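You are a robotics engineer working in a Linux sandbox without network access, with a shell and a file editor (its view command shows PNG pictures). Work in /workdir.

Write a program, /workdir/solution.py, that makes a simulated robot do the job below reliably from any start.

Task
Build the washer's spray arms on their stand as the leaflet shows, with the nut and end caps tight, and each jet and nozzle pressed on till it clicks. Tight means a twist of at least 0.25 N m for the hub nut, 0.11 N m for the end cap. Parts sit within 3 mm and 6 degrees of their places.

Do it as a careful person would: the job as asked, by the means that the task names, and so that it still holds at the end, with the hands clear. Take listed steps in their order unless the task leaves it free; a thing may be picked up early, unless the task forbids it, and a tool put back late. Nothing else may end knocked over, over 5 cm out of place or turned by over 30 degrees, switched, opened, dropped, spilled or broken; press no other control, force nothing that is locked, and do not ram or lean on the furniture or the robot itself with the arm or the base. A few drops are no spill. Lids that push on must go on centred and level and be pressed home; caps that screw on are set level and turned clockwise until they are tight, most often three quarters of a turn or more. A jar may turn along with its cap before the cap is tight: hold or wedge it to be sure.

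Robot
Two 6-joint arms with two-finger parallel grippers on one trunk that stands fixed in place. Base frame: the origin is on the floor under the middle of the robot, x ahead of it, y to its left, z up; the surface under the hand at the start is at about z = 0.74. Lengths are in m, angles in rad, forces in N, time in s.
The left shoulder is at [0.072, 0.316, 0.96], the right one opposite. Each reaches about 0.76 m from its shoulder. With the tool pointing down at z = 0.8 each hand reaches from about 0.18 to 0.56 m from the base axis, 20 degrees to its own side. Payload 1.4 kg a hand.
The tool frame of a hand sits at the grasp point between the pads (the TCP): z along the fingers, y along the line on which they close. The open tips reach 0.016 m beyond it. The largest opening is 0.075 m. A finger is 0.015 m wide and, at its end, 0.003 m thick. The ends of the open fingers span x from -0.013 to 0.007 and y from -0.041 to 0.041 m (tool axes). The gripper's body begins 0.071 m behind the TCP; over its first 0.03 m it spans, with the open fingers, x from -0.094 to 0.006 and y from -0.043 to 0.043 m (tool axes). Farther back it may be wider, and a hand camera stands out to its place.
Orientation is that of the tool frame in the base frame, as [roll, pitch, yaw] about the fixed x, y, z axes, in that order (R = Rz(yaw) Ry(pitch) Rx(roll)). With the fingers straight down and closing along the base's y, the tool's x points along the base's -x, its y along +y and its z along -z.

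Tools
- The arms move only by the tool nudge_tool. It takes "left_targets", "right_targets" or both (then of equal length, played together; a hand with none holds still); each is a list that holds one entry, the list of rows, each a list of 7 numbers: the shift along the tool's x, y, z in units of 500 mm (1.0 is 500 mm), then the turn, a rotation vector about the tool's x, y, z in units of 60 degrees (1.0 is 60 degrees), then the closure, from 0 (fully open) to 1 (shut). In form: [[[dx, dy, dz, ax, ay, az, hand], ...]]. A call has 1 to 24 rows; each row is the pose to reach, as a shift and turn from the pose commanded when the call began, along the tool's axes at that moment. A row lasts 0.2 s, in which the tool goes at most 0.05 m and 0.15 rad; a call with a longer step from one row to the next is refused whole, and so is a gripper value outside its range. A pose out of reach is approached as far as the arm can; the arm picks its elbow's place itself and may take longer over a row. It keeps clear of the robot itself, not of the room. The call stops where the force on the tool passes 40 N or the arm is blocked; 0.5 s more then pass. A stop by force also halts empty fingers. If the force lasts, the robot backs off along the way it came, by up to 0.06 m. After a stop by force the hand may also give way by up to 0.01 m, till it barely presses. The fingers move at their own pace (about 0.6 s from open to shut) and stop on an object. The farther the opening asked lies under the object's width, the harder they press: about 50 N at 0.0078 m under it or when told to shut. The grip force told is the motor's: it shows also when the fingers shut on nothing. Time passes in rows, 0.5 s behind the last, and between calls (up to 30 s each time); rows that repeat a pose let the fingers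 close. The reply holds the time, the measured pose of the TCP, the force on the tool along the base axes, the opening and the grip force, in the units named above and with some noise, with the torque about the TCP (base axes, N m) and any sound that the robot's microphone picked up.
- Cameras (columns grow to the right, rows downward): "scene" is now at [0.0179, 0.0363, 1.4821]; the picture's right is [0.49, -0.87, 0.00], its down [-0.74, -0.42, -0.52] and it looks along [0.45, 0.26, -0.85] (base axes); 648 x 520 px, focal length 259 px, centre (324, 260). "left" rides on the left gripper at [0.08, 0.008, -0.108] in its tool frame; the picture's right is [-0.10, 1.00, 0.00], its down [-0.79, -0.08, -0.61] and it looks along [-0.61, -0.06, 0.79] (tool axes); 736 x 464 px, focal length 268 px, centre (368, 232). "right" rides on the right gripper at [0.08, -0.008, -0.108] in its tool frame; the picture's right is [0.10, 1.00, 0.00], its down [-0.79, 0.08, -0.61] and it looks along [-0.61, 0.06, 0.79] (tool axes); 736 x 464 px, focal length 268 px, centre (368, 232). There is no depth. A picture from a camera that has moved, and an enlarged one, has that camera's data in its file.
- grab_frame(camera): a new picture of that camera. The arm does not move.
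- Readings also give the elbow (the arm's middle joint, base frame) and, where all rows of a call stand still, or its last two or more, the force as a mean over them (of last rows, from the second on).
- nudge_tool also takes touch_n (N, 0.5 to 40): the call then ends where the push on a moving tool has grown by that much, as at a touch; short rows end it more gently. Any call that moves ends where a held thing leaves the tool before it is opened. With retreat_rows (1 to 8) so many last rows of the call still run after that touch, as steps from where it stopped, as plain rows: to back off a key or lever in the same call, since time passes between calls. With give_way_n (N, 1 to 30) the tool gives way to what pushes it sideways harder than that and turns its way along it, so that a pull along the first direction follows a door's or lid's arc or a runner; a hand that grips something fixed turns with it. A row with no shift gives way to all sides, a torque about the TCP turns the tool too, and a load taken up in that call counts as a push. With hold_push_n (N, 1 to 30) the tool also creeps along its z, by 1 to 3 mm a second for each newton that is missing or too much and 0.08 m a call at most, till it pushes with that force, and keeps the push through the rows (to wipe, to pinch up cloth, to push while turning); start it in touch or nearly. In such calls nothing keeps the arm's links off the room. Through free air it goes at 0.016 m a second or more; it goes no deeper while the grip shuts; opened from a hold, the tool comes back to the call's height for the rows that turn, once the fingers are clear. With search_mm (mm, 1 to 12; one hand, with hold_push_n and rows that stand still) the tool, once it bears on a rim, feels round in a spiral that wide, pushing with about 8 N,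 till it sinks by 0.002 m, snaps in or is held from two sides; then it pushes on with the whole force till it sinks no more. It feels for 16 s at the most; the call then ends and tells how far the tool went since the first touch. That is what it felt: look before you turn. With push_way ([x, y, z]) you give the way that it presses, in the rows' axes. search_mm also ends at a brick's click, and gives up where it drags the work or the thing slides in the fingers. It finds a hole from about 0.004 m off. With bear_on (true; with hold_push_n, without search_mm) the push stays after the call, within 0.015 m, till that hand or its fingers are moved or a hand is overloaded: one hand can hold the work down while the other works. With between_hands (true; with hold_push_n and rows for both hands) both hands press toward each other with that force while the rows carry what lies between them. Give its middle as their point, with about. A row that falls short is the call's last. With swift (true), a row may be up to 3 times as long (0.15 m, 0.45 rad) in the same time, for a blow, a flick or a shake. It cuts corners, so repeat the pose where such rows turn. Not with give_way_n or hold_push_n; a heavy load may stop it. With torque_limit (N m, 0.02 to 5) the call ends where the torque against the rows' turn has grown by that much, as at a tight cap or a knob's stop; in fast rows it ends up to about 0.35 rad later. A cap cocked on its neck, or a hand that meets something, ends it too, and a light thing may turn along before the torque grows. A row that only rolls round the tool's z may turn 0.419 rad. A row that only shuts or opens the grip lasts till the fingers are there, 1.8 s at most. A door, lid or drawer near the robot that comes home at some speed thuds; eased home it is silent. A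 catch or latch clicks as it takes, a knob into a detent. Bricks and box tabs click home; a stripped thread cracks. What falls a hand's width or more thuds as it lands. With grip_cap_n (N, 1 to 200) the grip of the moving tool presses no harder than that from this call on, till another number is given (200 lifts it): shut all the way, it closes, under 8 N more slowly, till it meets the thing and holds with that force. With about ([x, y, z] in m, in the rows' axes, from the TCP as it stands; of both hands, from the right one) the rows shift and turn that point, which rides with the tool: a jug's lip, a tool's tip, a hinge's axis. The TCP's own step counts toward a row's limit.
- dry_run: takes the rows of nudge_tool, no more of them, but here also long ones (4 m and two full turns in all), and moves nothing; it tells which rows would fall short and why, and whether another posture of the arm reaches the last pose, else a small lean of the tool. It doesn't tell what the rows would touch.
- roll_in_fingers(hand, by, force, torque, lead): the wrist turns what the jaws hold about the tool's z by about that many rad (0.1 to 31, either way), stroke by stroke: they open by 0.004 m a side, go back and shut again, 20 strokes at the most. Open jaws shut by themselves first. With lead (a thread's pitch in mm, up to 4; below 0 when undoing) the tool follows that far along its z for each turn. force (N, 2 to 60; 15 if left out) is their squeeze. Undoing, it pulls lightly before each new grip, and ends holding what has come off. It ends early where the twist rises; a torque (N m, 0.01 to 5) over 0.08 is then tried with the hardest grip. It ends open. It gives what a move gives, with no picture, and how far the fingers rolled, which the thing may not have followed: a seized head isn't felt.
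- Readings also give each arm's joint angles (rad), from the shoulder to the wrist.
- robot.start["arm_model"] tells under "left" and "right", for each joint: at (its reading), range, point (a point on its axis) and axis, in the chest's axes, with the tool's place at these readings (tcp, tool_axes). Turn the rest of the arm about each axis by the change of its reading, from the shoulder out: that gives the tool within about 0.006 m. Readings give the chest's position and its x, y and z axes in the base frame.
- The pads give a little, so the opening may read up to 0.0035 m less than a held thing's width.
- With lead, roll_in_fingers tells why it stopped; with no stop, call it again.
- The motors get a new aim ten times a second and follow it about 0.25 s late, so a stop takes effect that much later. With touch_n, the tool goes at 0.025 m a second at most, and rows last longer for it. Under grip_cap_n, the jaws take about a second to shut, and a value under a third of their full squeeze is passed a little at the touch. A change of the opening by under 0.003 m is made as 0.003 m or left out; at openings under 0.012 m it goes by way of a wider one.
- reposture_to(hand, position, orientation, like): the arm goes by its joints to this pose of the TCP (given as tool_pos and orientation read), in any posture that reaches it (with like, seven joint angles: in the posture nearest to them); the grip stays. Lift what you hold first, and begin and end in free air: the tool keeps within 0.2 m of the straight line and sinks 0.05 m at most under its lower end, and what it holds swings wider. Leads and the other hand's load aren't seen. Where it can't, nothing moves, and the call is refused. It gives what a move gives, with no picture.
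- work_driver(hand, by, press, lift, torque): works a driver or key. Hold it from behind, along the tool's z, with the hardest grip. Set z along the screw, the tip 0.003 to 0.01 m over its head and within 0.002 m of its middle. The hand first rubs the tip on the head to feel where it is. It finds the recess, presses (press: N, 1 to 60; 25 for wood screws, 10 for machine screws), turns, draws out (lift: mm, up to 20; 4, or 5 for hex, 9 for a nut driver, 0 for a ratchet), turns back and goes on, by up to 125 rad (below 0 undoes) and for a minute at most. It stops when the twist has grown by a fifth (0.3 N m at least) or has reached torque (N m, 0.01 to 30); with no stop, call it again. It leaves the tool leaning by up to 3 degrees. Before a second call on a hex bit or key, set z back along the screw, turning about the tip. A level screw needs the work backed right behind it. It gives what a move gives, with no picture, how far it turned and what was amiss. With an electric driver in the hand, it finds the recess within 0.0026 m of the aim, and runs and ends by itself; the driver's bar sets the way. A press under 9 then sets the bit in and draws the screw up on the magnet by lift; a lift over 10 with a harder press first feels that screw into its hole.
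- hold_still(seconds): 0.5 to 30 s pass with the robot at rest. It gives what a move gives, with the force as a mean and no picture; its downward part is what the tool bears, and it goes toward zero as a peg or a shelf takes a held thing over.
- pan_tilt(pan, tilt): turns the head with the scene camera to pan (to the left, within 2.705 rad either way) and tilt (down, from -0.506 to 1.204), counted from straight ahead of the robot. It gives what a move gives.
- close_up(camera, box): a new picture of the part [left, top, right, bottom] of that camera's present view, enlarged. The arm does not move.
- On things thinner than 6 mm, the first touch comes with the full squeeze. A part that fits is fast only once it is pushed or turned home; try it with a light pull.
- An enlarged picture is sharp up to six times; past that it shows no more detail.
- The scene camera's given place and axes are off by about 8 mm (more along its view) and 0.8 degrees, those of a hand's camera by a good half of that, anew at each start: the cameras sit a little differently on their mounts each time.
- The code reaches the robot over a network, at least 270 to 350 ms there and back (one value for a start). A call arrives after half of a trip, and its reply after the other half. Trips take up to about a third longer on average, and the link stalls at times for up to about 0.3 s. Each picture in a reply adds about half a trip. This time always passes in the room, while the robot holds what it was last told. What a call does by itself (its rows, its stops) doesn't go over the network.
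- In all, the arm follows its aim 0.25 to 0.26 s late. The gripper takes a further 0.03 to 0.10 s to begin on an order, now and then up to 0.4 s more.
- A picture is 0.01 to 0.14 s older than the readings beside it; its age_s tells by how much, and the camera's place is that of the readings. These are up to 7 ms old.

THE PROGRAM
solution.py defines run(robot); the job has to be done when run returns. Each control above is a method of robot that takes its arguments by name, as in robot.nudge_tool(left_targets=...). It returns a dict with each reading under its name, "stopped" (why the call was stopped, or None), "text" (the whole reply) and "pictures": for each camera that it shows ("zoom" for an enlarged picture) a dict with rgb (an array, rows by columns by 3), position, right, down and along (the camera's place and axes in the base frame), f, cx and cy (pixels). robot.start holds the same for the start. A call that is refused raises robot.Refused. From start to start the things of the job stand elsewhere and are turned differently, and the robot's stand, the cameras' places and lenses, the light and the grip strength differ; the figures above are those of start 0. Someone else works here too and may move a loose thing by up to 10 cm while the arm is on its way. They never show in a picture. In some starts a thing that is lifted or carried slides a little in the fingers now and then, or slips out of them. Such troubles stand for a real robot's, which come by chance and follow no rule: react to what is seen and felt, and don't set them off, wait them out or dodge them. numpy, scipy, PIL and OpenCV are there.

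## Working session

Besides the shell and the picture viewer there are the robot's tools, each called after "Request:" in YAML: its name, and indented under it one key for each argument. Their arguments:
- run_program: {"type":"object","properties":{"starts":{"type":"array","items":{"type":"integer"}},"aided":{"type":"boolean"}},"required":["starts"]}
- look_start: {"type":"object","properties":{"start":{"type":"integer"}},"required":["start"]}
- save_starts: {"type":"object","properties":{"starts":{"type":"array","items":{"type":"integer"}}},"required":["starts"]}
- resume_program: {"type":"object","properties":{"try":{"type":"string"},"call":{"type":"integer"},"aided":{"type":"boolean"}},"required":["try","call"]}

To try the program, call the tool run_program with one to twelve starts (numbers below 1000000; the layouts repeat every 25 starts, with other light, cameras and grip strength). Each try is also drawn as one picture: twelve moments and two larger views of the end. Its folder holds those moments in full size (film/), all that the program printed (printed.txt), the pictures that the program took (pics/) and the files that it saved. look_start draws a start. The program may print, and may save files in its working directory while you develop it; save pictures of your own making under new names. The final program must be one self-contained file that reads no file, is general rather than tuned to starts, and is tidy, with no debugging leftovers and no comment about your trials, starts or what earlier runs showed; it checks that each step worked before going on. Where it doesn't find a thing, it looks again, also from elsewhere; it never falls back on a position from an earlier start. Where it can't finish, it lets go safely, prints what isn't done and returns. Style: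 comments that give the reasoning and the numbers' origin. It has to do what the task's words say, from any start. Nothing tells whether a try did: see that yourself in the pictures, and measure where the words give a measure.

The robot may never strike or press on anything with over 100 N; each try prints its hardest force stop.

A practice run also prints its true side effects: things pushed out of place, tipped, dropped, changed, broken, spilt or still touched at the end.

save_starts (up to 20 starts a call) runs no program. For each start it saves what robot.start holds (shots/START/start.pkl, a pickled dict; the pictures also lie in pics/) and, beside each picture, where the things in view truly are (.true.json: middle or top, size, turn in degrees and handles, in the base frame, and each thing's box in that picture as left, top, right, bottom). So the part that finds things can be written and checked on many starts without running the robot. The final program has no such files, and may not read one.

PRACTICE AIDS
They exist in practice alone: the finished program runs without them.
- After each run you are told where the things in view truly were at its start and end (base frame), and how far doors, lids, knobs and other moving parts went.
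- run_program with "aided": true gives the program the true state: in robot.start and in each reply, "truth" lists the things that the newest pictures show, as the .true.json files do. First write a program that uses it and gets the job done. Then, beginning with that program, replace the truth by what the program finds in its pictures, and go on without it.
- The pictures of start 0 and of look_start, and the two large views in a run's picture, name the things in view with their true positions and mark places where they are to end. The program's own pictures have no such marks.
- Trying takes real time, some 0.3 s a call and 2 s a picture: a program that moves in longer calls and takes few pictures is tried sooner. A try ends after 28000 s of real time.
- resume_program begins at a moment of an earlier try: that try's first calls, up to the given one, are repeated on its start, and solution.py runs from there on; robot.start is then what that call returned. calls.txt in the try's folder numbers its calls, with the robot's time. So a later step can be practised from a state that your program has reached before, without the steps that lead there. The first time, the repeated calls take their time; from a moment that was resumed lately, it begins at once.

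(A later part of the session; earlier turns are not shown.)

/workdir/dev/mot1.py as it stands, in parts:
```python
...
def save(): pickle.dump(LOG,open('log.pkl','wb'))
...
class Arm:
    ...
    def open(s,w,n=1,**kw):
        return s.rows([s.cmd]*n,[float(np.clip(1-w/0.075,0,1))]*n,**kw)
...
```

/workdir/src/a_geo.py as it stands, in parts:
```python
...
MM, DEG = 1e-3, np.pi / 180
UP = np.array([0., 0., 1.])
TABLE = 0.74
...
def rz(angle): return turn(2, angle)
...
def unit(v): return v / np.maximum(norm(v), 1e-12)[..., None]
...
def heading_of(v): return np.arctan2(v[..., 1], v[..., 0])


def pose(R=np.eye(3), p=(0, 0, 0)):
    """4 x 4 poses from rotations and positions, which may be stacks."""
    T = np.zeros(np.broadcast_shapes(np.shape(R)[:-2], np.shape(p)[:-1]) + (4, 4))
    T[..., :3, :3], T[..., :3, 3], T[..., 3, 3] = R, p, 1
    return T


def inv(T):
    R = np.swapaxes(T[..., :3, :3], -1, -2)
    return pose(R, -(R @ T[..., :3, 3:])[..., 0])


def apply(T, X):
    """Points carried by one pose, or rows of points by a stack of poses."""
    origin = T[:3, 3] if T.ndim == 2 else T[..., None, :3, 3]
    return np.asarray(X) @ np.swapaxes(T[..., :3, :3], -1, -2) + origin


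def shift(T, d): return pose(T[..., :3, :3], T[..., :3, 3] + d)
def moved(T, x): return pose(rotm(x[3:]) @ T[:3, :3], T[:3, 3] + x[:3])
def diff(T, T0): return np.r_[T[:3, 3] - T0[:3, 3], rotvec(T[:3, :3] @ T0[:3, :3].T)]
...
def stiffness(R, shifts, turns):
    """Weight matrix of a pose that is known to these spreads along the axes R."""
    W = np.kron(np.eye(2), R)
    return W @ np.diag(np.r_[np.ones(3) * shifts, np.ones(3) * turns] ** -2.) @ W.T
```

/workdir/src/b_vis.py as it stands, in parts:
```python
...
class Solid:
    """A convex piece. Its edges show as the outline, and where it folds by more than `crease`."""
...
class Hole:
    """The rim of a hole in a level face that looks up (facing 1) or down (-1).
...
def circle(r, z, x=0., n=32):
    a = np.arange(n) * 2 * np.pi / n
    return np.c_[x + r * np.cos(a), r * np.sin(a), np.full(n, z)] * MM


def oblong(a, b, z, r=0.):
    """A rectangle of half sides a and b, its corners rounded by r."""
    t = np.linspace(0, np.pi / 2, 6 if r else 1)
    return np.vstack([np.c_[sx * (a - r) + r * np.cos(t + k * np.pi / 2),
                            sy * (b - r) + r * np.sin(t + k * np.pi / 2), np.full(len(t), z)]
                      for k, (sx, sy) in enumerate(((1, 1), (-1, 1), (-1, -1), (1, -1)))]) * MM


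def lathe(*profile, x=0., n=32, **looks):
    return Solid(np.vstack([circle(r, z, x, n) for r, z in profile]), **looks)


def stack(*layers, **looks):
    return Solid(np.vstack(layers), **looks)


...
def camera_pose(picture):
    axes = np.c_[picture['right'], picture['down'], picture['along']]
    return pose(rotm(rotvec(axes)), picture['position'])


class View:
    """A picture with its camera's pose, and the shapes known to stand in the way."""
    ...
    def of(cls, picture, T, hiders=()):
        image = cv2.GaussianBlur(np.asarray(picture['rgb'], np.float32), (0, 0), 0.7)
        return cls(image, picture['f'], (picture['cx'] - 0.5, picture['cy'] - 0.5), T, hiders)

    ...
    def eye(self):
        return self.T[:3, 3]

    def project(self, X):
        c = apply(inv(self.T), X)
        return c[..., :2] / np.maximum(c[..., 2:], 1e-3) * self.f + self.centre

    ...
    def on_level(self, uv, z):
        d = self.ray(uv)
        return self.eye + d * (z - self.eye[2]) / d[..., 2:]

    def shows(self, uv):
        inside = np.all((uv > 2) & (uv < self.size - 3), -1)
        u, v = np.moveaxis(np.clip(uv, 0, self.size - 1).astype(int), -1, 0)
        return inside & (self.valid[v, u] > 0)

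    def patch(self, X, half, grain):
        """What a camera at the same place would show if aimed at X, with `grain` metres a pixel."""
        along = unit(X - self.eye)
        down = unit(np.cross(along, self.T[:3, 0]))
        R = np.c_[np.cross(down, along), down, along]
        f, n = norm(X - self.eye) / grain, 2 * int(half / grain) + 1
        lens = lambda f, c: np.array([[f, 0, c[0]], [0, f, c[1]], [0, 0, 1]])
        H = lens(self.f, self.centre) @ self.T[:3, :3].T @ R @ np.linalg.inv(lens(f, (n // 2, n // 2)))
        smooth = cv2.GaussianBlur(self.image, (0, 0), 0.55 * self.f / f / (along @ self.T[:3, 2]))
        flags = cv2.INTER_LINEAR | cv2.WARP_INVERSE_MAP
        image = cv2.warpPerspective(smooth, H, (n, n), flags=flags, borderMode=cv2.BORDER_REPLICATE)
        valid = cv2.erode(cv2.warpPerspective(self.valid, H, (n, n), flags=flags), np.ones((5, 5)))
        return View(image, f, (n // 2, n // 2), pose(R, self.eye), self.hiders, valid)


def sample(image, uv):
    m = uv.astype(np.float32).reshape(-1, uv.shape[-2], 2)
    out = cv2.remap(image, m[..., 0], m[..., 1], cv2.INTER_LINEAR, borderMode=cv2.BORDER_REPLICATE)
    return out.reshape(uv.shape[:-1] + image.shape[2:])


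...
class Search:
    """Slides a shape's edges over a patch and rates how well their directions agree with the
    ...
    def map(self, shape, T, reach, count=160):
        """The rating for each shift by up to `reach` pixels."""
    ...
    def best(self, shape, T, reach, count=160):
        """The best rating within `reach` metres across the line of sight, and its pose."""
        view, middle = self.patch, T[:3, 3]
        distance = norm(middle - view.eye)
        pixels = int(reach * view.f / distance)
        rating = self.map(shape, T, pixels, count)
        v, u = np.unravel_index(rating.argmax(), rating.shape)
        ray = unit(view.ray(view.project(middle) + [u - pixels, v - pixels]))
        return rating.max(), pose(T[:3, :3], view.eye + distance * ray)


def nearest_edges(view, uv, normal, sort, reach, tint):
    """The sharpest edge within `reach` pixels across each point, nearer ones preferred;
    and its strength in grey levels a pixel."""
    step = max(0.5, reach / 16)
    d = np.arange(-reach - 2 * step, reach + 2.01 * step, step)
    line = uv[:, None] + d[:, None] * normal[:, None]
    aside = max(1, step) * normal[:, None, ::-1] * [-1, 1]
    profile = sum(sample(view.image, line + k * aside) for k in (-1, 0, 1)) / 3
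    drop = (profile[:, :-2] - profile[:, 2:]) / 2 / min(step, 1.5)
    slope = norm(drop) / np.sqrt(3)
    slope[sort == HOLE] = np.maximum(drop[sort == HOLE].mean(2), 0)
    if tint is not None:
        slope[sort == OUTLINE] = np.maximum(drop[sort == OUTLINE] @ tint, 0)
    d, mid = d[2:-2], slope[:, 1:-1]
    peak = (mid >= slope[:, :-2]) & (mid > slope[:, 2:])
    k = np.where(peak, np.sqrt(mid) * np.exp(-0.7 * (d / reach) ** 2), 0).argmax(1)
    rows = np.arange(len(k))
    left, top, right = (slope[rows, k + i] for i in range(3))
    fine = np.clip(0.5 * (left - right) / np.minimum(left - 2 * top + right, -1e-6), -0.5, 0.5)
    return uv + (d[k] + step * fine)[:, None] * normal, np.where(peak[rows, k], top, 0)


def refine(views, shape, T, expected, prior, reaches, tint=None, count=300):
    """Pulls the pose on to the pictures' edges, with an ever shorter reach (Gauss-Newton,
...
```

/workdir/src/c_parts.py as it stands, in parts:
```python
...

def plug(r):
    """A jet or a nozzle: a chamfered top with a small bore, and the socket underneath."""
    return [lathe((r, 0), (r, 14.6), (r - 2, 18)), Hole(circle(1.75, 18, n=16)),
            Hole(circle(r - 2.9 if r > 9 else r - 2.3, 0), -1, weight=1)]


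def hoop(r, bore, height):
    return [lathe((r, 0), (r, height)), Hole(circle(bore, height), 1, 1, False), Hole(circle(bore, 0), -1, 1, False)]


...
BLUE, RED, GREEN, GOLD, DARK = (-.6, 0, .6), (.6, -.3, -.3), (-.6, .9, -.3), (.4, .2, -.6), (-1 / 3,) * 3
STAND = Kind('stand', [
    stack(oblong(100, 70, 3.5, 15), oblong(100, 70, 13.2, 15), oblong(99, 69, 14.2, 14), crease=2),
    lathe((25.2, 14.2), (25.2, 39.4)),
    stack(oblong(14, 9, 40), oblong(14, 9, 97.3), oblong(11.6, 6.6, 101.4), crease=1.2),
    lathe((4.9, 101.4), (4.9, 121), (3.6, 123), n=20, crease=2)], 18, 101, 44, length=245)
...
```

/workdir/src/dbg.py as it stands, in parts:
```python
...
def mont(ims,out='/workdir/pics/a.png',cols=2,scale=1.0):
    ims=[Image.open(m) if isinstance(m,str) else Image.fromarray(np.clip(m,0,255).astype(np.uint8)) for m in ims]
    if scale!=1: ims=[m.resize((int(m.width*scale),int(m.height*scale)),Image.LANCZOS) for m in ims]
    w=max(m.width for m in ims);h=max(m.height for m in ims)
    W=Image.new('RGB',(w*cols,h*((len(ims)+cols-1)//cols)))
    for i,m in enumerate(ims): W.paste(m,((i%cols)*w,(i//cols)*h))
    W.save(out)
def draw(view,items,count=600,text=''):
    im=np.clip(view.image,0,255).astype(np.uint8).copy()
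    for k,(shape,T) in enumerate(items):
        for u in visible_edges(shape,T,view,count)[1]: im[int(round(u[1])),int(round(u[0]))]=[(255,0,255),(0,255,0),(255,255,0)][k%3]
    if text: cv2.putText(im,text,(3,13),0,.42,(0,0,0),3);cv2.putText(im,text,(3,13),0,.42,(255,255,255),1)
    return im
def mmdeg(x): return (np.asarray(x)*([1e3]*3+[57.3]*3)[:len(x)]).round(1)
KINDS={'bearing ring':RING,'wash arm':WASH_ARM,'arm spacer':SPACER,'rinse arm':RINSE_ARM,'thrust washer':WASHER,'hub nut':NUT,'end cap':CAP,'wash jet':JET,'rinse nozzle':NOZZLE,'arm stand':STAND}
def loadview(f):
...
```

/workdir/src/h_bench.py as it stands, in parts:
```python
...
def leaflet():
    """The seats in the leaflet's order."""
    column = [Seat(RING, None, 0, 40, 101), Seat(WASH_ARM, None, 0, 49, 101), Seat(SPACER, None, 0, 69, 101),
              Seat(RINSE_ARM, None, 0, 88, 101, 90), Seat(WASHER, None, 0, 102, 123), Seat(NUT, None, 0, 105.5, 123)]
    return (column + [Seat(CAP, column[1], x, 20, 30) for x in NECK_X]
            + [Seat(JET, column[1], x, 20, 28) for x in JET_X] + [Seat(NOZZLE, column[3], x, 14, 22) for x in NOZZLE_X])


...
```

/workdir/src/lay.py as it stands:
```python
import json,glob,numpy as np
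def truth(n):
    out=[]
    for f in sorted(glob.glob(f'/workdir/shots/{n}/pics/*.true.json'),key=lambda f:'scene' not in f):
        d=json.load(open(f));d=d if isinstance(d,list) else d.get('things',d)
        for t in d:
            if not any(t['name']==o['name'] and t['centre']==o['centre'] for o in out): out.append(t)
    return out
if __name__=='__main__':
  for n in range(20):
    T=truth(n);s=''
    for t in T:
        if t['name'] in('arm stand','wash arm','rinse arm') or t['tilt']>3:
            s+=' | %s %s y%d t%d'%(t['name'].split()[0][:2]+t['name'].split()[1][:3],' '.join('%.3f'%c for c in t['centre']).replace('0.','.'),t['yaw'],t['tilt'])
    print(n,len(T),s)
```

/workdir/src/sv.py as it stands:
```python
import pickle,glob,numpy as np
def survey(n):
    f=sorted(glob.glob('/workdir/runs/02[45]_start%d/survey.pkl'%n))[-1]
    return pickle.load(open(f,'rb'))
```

View /workdir/pics/a.png

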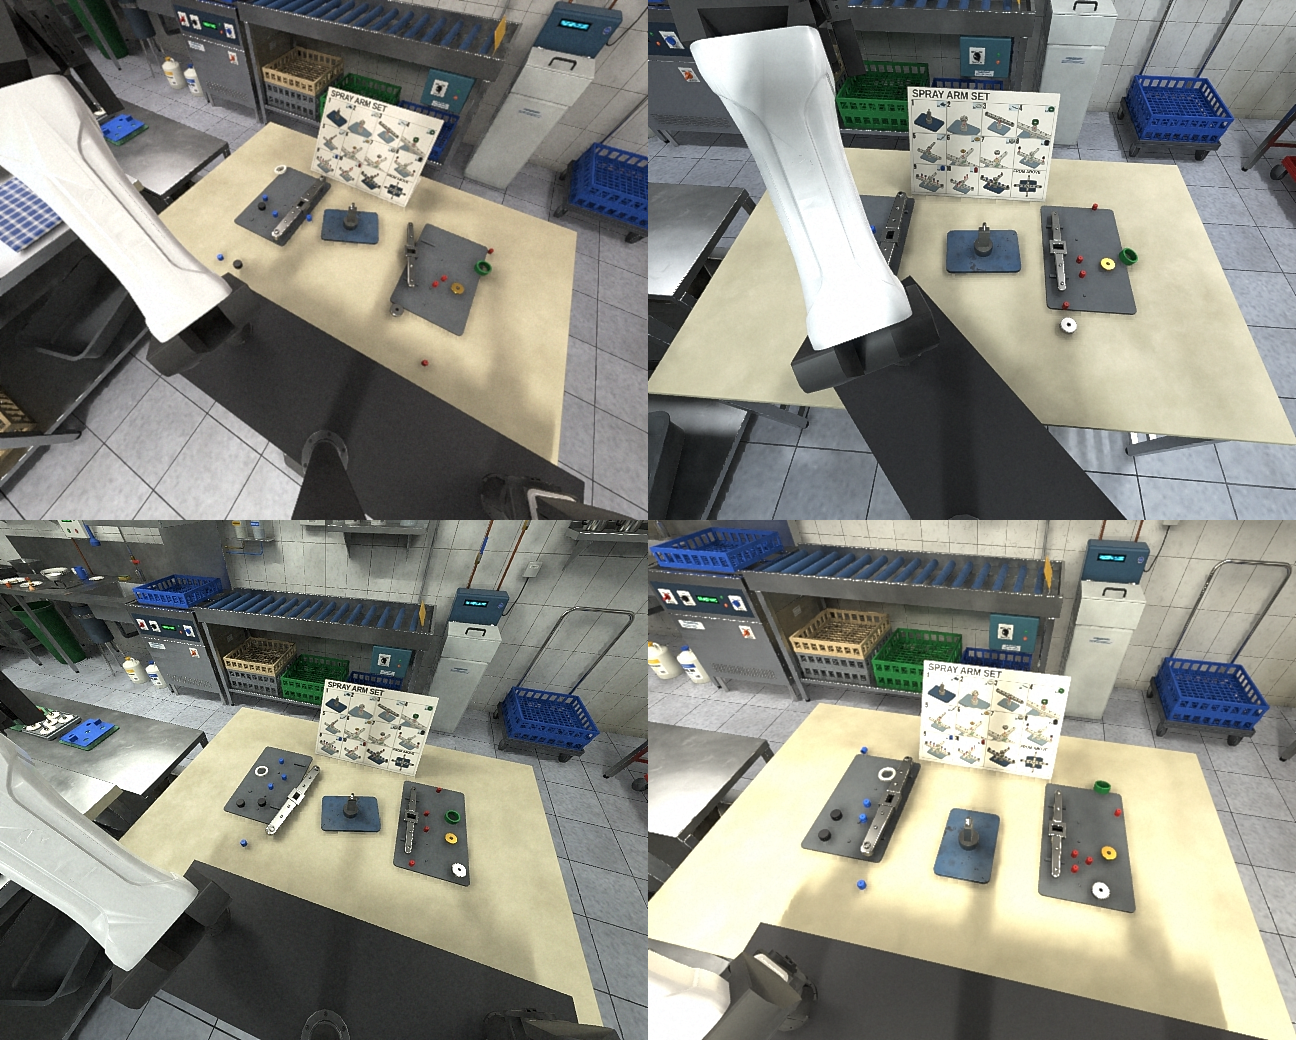

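View /workdir/pics/b.png

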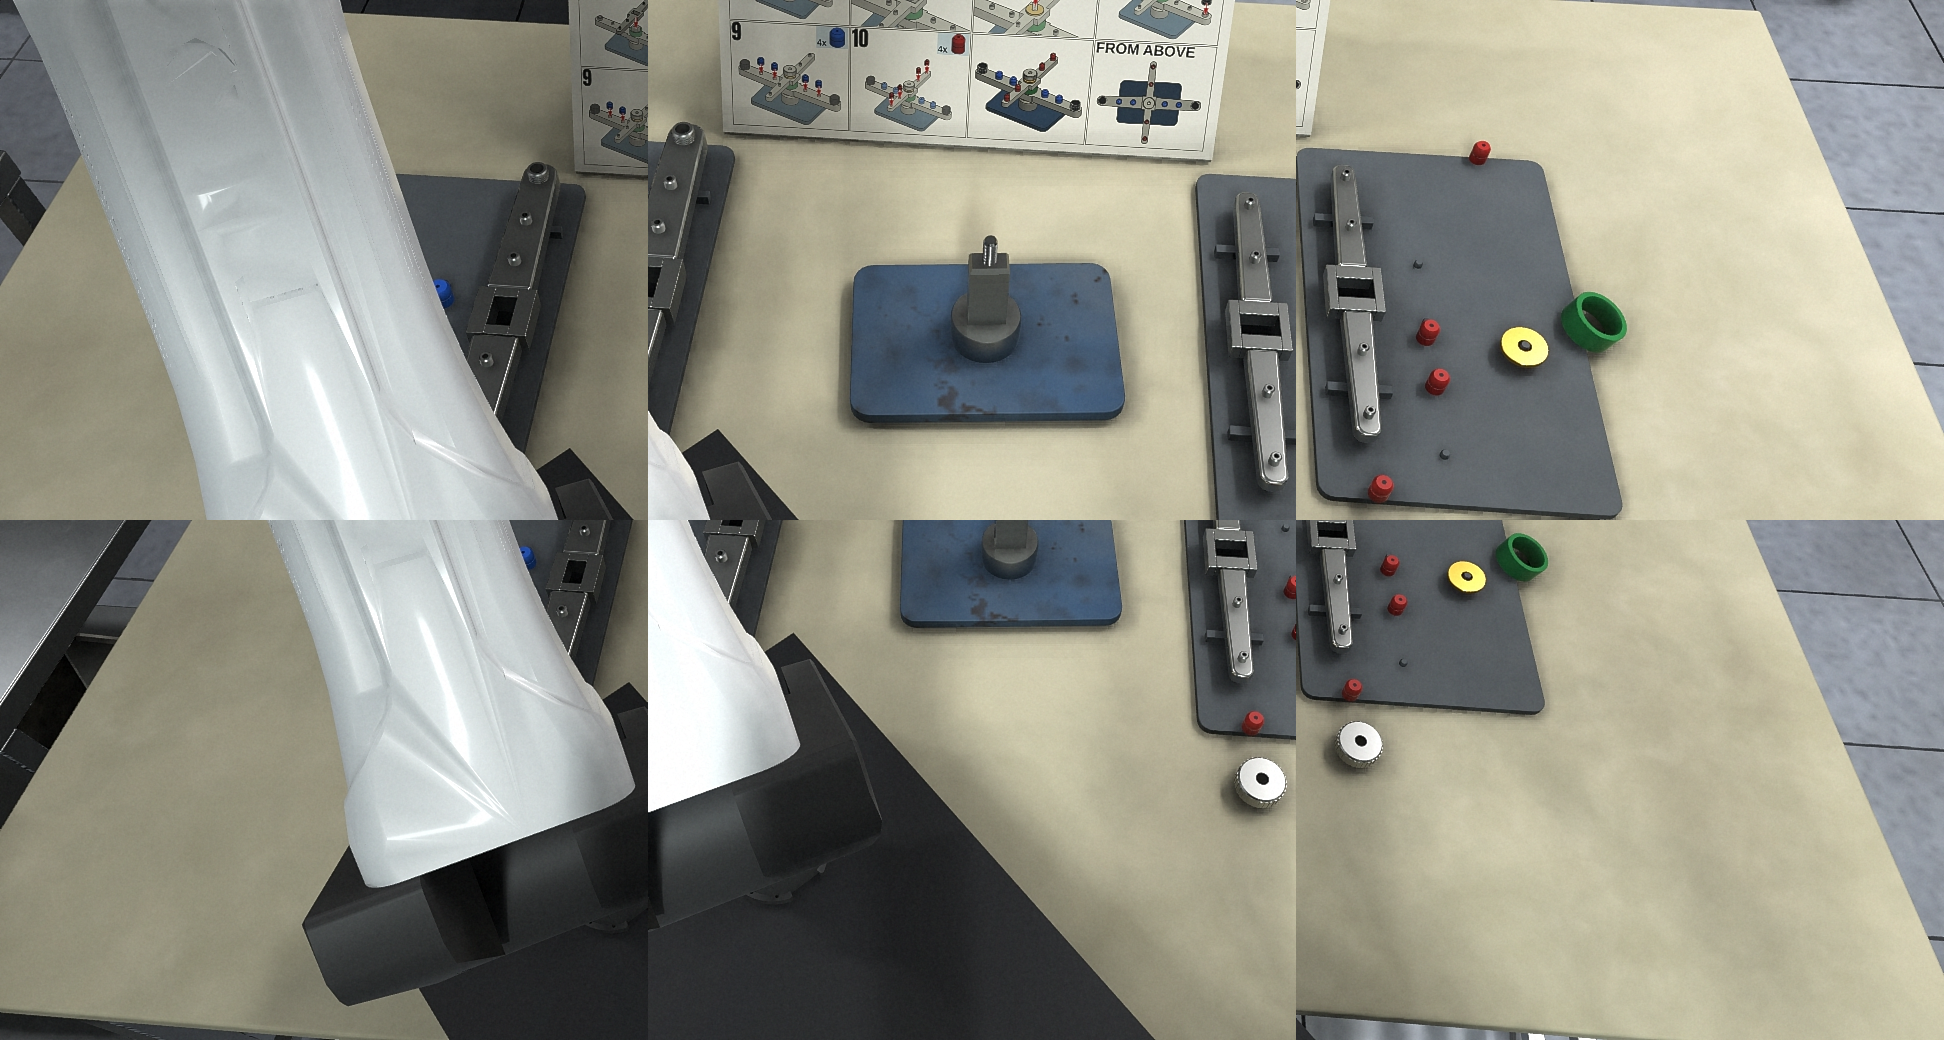

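```bash
cd /workdir/runs; ls -ld --time-style=full-iso 025_*/survey.pkl 025_*/film.png 025_*/out.txt | awk '{print $7,$9}' | sort; ls 025_start10; cat 025_start10/calls.txt | cut -c1-200; nproc; du -sh /workdir/runs; df -h /workdir | tail -1
```

```text
00:00:00.000000000 025_start10/film.png
00:00:00.000000000 025_start11/film.png
00:00:00.000000000 025_start12/film.png
00:00:00.000000000 025_start13/film.png
00:00:00.000000000 025_start14/film.png
00:00:00.000000000 025_start15/film.png
00:00:00.000000000 025_start16/film.png
00:00:00.000000000 025_start17/film.png
00:00:00.000000000 025_start18/film.png
00:00:00.000000000 025_start19/film.png
00:47:59.303578290 025_start19/out.txt
00:47:59.307578290 025_start11/out.txt
00:47:59.307578290 025_start17/out.txt
00:47:59.307578290 025_start18/out.txt
00:48:10.303578816 025_start19/survey.pkl
00:48:10.426521383 025_start11/survey.pkl
00:48:10.617503008 025_start18/survey.pkl
00:48:11.754975513 025_start17/survey.pkl
00:48:20.919579323 025_start12/out.txt
00:48:21.051579329 025_start15/out.txt
00:48:21.263579340 025_start10/out.txt
00:48:21.291579341 025_start16/out.txt
00:48:31.415579825 025_start15/survey.pkl
00:48:32.120779400 025_start10/survey.pkl
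00:48:32.148646622 025_start12/survey.pkl
00:48:32.844707839 025_start16/survey.pkl
00:48:38.471580162 025_start14/out.txt
00:48:38.811580178 025_start13/out.txt
00:48:49.483580689 025_start14/survey.pkl
00:48:49.771574662 025_start13/survey.pkl
calls.txt
film
film.png
out.txt
pics
printed.txt
solution.py
survey.pkl
1 0.9 s reposture_to
2 1.9 s reposture_to
3 6.0 s nudge_tool
4 10.2 s nudge_tool
5 10.5 s grab_frame
6 11.0 s close_up
7 11.4 s close_up
8 11.9 s close_up
9 12.4 s close_up
10 12.9 s close_up
11 13.3 s close_up
2
1.2G	/workdir/runs
/dev/vda        252G  2.8G   79G   4% /
```

```bash
cd /workdir/src; cp -r /workdir/src /workdir/dev/src_ctx5; python - <<'EOF'
import re
s=open('b_vis.py').read()
old=s[s.index("    def patch(self, X, half, grain):"):s.index("def sample(image, uv):")]
new='''    def patch(self, X, half, grain, along=None):
        """What a camera at the same place would show round X, with `grain` metres a pixel: aimed
        at X, or along a given way. Straight down gives a plan, in which sizes are true."""
        along = unit(X - self.eye) if along is None else along
        down = unit(np.cross(along, self.T[:3, 0]))
        R = np.c_[np.cross(down, along), down, along]
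        at, n = (X - self.eye) @ R / grain, 2 * int(half / grain) + 1
        lens = lambda f, c: np.array([[f, 0, c[0]], [0, f, c[1]], [0, 0, 1]])
        H = lens(self.f, self.centre) @ self.T[:3, :3].T @ R @ np.linalg.inv(lens(at[2], n // 2 - at))
        depth = max((X - self.eye) @ self.T[:3, 2], 0.05)
        smooth = cv2.GaussianBlur(self.image, (0, 0), 0.55 * self.f * grain / depth)
        flags = cv2.INTER_LINEAR | cv2.WARP_INVERSE_MAP
        image = cv2.warpPerspective(smooth, H, (n, n), flags=flags, borderMode=cv2.BORDER_REPLICATE)
        valid = cv2.erode(cv2.warpPerspective(self.valid, H, (n, n), flags=flags), np.ones((5, 5)))
        return View(image, at[2], n // 2 - at[:2], pose(R, self.eye), self.hiders, valid)


'''
s=s.replace(old,new)
old=s[s.index("        view, middle = self.patch, T[:3, 3]"):s.index("def nearest_edges")]
new='''        view = self.patch
        grain = (T[:3, 3] - view.eye) @ view.T[:3, 2] / view.f
        pixels = int(reach / grain)
        rating = self.map(shape, T, pixels, count)
        v, u = np.unravel_index(rating.argmax(), rating.shape)
        return rating.max(), shift(T, view.T[:3, :2] @ [u - pixels, v - pixels] * grain)


'''
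s=s.replace(old,new)
open('b_vis.py','w').write(s)
EOF
cat > t13.py <<'EOF'
from dbg import *
from sv import survey
from lay import truth
def board(v,a=175,b=110): return Solid(np.vstack([oblong(a,b,0,12),oblong(a,b,8,12)])+[0,v*MM,0],crease=2)
out=[]
for n in range(20):
    s=survey(n);B=s['B']@pose(p=[.545,0,0])
    views=[View.of(p,camera_pose(p)) for p in s['pics']]
    shape=[board(305),board(-305)]
    se=Search(views[0].patch(B[:3,3],.6,.003,-UP),DARK)
    r,T=max((se.best(shape,moved(B,np.r_[0,0,0,UP*a*DEG]),.05,400) for a in(-2,-1,0,1,2)),key=lambda t:t[0])
    prior=stiffness(np.eye(3),.02,.03)
    T,sh,H=refine(views[:1],shape,T,T,prior,[.015,.01,.006],DARK,600)
    T,sh,H=refine(views[1:],shape,T,T,prior,[.006,.004,.0025,.002],DARK,600)
    each=[mmdeg(diff(inv(T)@refine(views[1:],[b],T,T,stiffness(np.eye(3),[.02,.02,1e-5],[1e-4,1e-4,.02]),[.004,.0025,.002],DARK,600)[0],np.eye(4)))[[0,1,5]] for b in shape]
    print(n,round(r,2),round(sh,2),mmdeg(diff(T,B)),mmdeg(np.sqrt(np.diag(np.linalg.inv(H)))),*each)
    g=.0007
    u,v=np.meshgrid(np.arange(.2,-.2,-g),np.arange(.44,-.44,-g),indexing='ij')
    X=apply(T,np.stack([u,v,0*u+.008],-1).reshape(-1,3)).reshape(u.shape+(3,))
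    im=np.zeros(u.shape+(3,),np.float32)
    for vw in views[1:]:
        uv=vw.project(X);k=vw.shows(uv);im[k]=sample(vw.image,uv)[k]
    out.append(np.uint8(im.clip(0,255)))
    if n==1: Image.fromarray(out[-1]).save('/workdir/pics/b.png')
a=np.array(out);m=np.median(a,0)
Image.fromarray(np.uint8((m*1.6).clip(0,255))).save('/workdir/pics/a.png')
EOF
time python t13.py
```

```text
0 0.87 0.88 [ 8.8 -1.7  3.4  0.1  0.5 -0.5] [0.1 0.1 0.2 0.  0.  0. ] [0.4 0.4 0.1] [-0.2 -0.   0. ]
1 0.94 0.96 [-2.7  1.3 -1.9 -0.4  0.5 -0.4] [0.1 0.1 0.1 0.  0.  0. ] [0.2 0.4 0. ] [ 0.1 -0.1 -0. ]
2 0.93 0.97 [-5.2 -0.8  5.8 -0.5  0.4  0.6] [0.1 0.1 0.1 0.  0.  0. ] [0.3 0.4 0.1] [ 0.1 -0.1 -0. ]
3 0.94 0.98 [ 2.1 13.7 -6.9  0.9  0.2  0.2] [0.1 0.1 0.1 0.  0.  0. ] [0.3 0.4 0.1] [ 0.1 -0.1 -0. ]
4 0.85 0.83 [ 4.9 14.   5.1  0.6 -0.2  0.6] [0.1 0.1 0.1 0.  0.  0. ] [0.3 0.  0.1] [ 0.1 -0.  -0. ]
5 0.72 0.57 [14.8  2.8 -5.1  1.2 -0.   0.7] [0.2 0.1 0.3 0.1 0.1 0. ] [-1.7 -0.8 -0.4] [ 0.5  0.2 -0.1]
6 0.64 0.72 [-20.1   9.7  11.1   0.1   0.7   0.7] [0.1 0.1 0.1 0.  0.  0. ] [-0.4  0.  -0. ] [ 0.5 -0.1 -0.1]
7 0.77 0.95 [ 6.   8.4 16.6  0.4 -0.2  0.4] [0.1 0.1 0.1 0.  0.  0. ] [0.1 0.2 0. ] [ 0.6 -0.3 -0.1]
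8 0.91 0.65 [-21.6  -7.8   4.8   0.6   0.1   0. ] [0.2 0.1 0.2 0.  0.1 0. ] [0.3 0.5 0. ] [ 0.6 -0.1 -0.1]
9 0.92 0.99 [-0.8 -9.5 -9.6 -0.1  1.  -0.8] [0.1 0.1 0.1 0.  0.  0. ] [0.3 0.3 0.1] [-0. -0.  0.]
10 0.93 0.97 [-1.1  7.3 -2.4 -0.2  0.7  0.3] [0.1 0.1 0.1 0.  0.  0. ] [0.5 0.3 0.1] [ 0.  -0.1 -0. ]
11 0.81 0.6 [  0.5  -1.8 -10.8  -0.    0.    0.3] [0.2 0.1 0.2 0.  0.1 0. ] [0.8 0.1 0.1] [-5.5  1.   0.7]
12 0.74 0.87 [ -5.2  -0.3 -15.7  -0.4   1.5   0.2] [0.1 0.1 0.1 0.  0.  0. ] [0.1 0.  0. ] [-0.3 -0.2  0.1]
13 0.56 0.52 [ 2.  -9.6 13.9  0.6 -0.6  1.2] [0.2 0.1 0.3 0.  0.1 0. ] [-3.9 -1.3 -0.9] [ 0.1 -0.4 -0. ]
14 0.96 0.98 [-10.1  10.4  -4.9   0.3   0.8  -0.1] [0.1 0.1 0.1 0.  0.  0. ] [0.1 0.4 0. ] [ 0.  -0.1 -0. ]
15 0.91 0.97 [ 5.7 10.3  4.6  0.6 -0.  -0.1] [0.1 0.1 0.1 0.  0.  0. ] [0.4 0.4 0.1] [ 0.1 -0.1 -0. ]
16 0.91 0.93 [ -0.1 -16.9  -2.3  -0.5   0.3  -0.6] [0.1 0.1 0.1 0.  0.  0. ] [0.3 0.3 0.1] [ 0.1 -0.1 -0. ]
17 0.91 0.92 [ -8.7 -18.3   5.4  -0.7   0.4  -0.4] [0.1 0.1 0.1 0.  0.  0. ] [0.3 0.3 0.1] [-0.  -0.1  0. ]
18 0.91 0.98 [-6.5 -2.4 -9.7 -0.1  1.1 -0.2] [0.1 0.1 0.1 0.  0.  0. ] [0.2 0.4 0. ] [ 0.1 -0.1 -0. ]
19 0.91 0.68 [  4.9  -0.  -10.2   0.2  -0.3  -0.5] [0.2 0.1 0.2 0.  0.1 0. ] [0.3 0.  0. ] [ 7.5 -0.2 -1.4]
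real	0m10.028s
user	0m12.181s
sys	0m0.312s
```

View /workdir/pics/a.png

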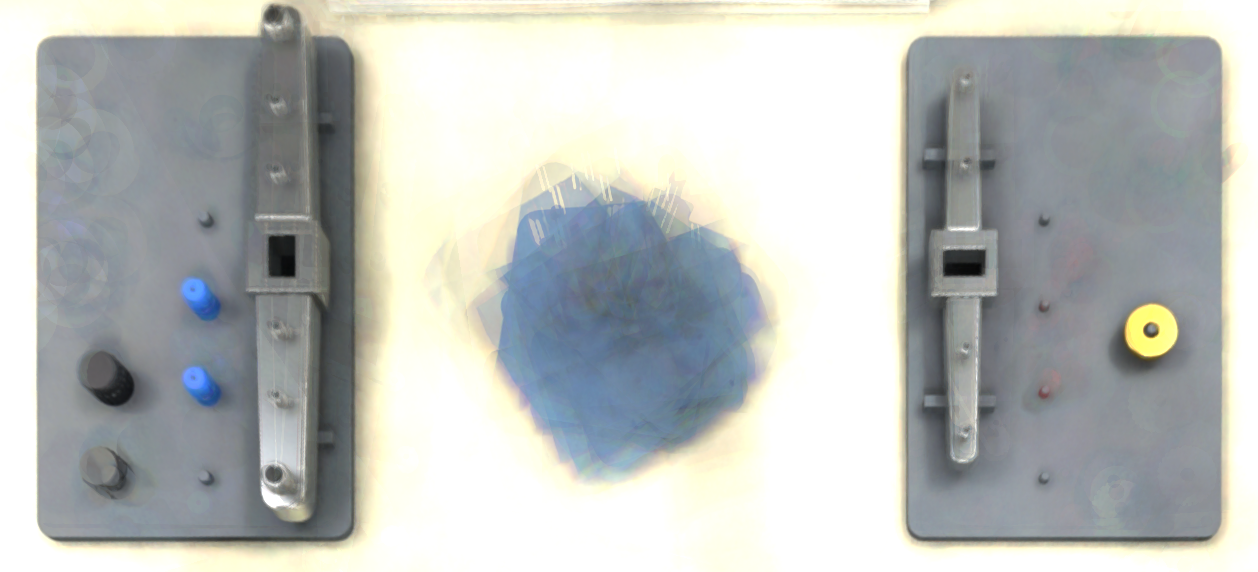

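```bash
cd /workdir/src; python - <<'EOF'
s=open('c_parts.py').read()
old=s[s.index("def plug(r):"):s.index("def hoop(")]
new='''def plug(r):
    """A jet or a nozzle: a chamfered top with a small bore, and the socket underneath."""
    return [lathe((r, 0), (r, 14.6), (r - 2, 18)), Hole(circle(1.75, 18, n=16)),
            Hole(circle(r - 2.9 if r > 9 else r - 2.3, 0), -1, weight=1)]


'''
s=s.replace(old,new)
s=s.rstrip('\n')+'''


def block(x, y, a, b, top, corner=0):
    return Solid(np.vstack([oblong(a, b, z, corner) for z in (0, top)]) + [x * MM, y * MM, 0], crease=2)


# The two boards are fixed to the table. Their frame lies between them, with x toward the leaflet.
BOARDS = [block(0, y, 175, 110, 8, 12) for y in (305, -305)]
PEGS = ([block(x, y, 4, 4, 14) for x in (-135, -75, -15, 45) for y in (295, -290)]
        + [block(x, 360, 7, 7, 14) for x in (-135, -70)] + [block(-40, -360, 10, 10, 18, 9), block(-40, -360, 4, 4, 24)]
        + [block(x, y, 4, 25, 18) for x, y in ((110, 230), (-110, 230), (85, -230), (-85, -230))])
LEAFLET = [block(270, 0, 75, 213, 310)]
'''
open('c_parts.py','w').write(s)
EOF
cat > t14.py <<'EOF'
from dbg import *
from sv import survey
from g_find import *
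def peaks(score,plan,z,apart,count):
    top=cv2.dilate(score,np.ones((2*int(apart)+1,)*2))
    v,u=np.nonzero((score>=top)&(score>0))
    k=np.argsort(-score[v,u])[:count]
    return plan.on_level(np.c_[u[k],v[k]],z),score[v,u][k]
def blur(a,s): return cv2.GaussianBlur(a,(0,0),s)
import pickle
for n in range(20):
    t0=time.time()
    s=survey(n);Bt=s['B']@pose(p=[.545,0,0])
    views=[View.of(p,camera_pose(p)) for p in s['pics']]
    g=.004
    plan=views[0].patch(np.array([.35,0,.754]),.6,g,-UP)
    blue=np.log(plan.image+20)@np.float32(BLUE)*plan.valid
    X,sc=peaks(blur(blue,.035/g)-blur(blue,.09/g),plan,.754,.08/g,3)
    se=Search(plan,BLUE)
    tries=sorted((se.best(STAND.shape[:1],pose(rz(a*DEG),[*x[:2],TABLE]),.03) for x in X for a in range(0,180,5)),key=lambda t:-t[0])
    r,S=tries[0]
    st=[t for t in s['truth'] if t['name']=='arm stand'][0]
    se=Search(views[0].patch(S[:3,3],.65,g,-UP),DARK)
    h=heading_of(S[:3,3])
    r2,T=max((se.best(BOARDS,pose(rz(h+a*DEG),S[:3,3]),.14,200) for a in range(-60,61,2)),key=lambda t:t[0])
    prior=stiffness(np.eye(3),.02,.03);T0=T
    T,sh,H=refine(views[1:],BOARDS,T,T,prior,np.array([20,16,13,10,8,6,4,3,2])*MM,DARK,600)
    print(n,sc.round(2),round(r,2),mmdeg(S[:3,3]-st['centre'])[:2],round((heading_of(S[:3,0])/DEG-st['yaw']+90)%180-90),'boards',round(r2,2),mmdeg(diff(T0,Bt)),round(sh,2),mmdeg(diff(T,Bt)),round(time.time()-t0,1))
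EOF
time python t14.py
```

```text
0 [0.15 0.07 0.07] 0.83 [ 17.4 -12.7] 1 boards 0.85 [11.  -5.   0.   0.   0.  -0.1] 0.88 [ 8.8 -1.7  3.4  0.1  0.5 -0.5] 0.3
1 [0.14 0.14 0.08] 0.67 [-3.4 17.9] 2 boards 0.92 [-9.8 -1.3  0.   0.   0.   0.2] 0.96 [-2.7  1.3 -1.9 -0.4  0.5 -0.4] 0.3
2 [0.14 0.09 0.07] 0.72 [-5.1 14. ] 6 boards 0.94 [-1.8 -5.9  0.   0.   0.   0.8] 0.96 [-5.2 -0.8  5.8 -0.5  0.4  0.6] 0.3
3 [0.14 0.09 0.08] 0.63 [-35.  402.7] 74 boards 0.32 [-47.2 276.1   0.    0.    0.   20.2] 0.33 [-32.7 279.6 -21.1   3.5  -0.2  21.3] 0.3
4 [0.15 0.09 0.07] 0.53 [-16.3   4.4] 3 boards 0.83 [ 9.8 16.6  0.   0.   0.   0.4] 0.84 [ 4.9 14.   5.1  0.6 -0.2  0.6] 0.3
5 [0.16 0.09 0.07] 0.62 [-1.2 -4.9] 4 boards 0.78 [14.2  9.2  0.   0.   0.   0.5] 0.62 [11.5 -0.2  6.6 -0.2 -1.6  0.1] 0.3
6 [0.14 0.14 0.07] 0.71 [-1.5  6.9] -5 boards 0.66 [-12.5  16.    0.    0.    0.   -0.2] 0.72 [-20.1   9.7  11.1   0.1   0.7   0.7] 0.3
7 [0.14 0.07 0.07] 0.81 [16.5 -8.6] 4 boards 0.82 [14.6  5.3  0.   0.   0.  -0.3] 0.95 [ 6.   8.4 16.6  0.4 -0.2  0.4] 0.3
8 [0.15 0.09 0.06] 0.78 [-26.2 -10.1] 0 boards 0.92 [-18.7  -9.    0.    0.    0.   -0.5] 0.66 [-15.5  -6.7   4.3   0.2   1.9  -0.3] 0.3
9 [0.14 0.1  0.08] 0.68 [-8.3  5.5] 3 boards 0.94 [ -6.5 -13.6   0.    0.    0.   -0.3] 0.99 [-0.8 -9.5 -9.6 -0.1  1.  -0.8] 0.3
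10 [0.15 0.09 0.07] 0.65 [ 121.5 -723.3] -13 boards 0.76 [   7.3 -605.1    0.     0.     0.     1.4] 0.97 [   1.8 -602.8   -1.1   -0.2    0.7    0.3] 0.3
11 [0.14 0.08 0.07] 0.66 [130.7 321.1] -17 boards 0.34 [228.  282.6   0.    0.    0.   83. ] 0.38 [227.5 277.7  -8.5   1.4   0.5  82.9] 0.3
12 [0.14 0.09 0.08] 0.93 [-19.3   6.1] 0 boards 0.77 [-15.1   6.1   0.    0.    0.    0.7] 0.87 [ -5.2  -0.3 -15.7  -0.4   1.5   0.2] 0.3
13 [0.14 0.08 0.07] 0.71 [  4.6 -10. ] 0 boards 0.61 [ 24.1 -17.7   0.    0.    0.    3.3] 0.97 [ -5.7 -11.3  28.4  -1.2  -0.1   0.4] 0.3
14 [0.13 0.08 0.06] 0.58 [ 142.3 -300.3] 10 boards 0.3 [ -91.7 -240.     0.     0.     0.   -76.2] 0.28 [ -93.1 -238.3    3.    -1.9    1.1  -76.9] 0.3
15 [0.16 0.1  0.07] 0.65 [-8.1 -2.1] -2 boards 0.91 [ 7.1 14.6  0.   0.   0.  -1.4] 0.97 [ 5.7 10.3  4.6  0.6 -0.  -0.1] 0.3
16 [0.15 0.09 0.07] 0.76 [-17.4 -22.4] 0 boards 0.89 [ -3.9 -18.6   0.    0.    0.    0.4] 0.93 [ -0.1 -16.9  -2.3  -0.5   0.3  -0.6] 0.3
17 [0.16 0.1  0.06] 0.63 [-26.4 -21.8] -2 boards 0.9 [ -8.6 -17.3   0.    0.    0.   -0.5] 0.92 [ -8.7 -18.3   5.4  -0.7   0.4  -0.4] 0.3
18 [0.15 0.07 0.07] 0.89 [-25.4 -10.5] 0 boards 0.92 [-14.9  -3.    0.    0.    0.    0.2] 0.98 [-6.5 -2.4 -9.7 -0.1  1.1 -0.2] 0.3
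19 [0.16 0.09 0.07] 0.75 [-16.9  -1. ] 0 boards 0.92 [-0.6 -2.4  0.   0.   0.  -1.2] 0.68 [  4.9  -0.  -10.2   0.2  -0.3  -0.5] 0.3
real	0m6.680s
user	0m6.754s
sys	0m0.104s
```

```bash
cd /workdir/src; cat > t15.py <<'EOF'
from dbg import *
from sv import survey
ims=[]
for n in (5,8,19,11):
    s=survey(n);B=s['B']@pose(p=[.545,0,0])
    views=[View.of(p,camera_pose(p)) for p in s['pics']]
    se=Search(views[0].patch(B[:3,3],.6,.003,-UP),DARK)
    r,T=max((se.best(BOARDS,moved(B,np.r_[0,0,0,UP*a*DEG]),.05,400) for a in(-2,-1,0,1,2)),key=lambda t:t[0])
    prior=stiffness(np.eye(3),.02,.03)
    T,sh,H=refine(views[1:],BOARDS,T,T,prior,np.array([20,16,13,10,8,6,4,3,2])*MM,DARK,600)
    for k in (4,6): ims.append(draw(views[k],[(BOARDS,T)],1500,'%d %.2f'%(n,sh)))
mont(ims,cols=4,scale=.72)
EOF
python t15.py
```

```text
(no output)
```

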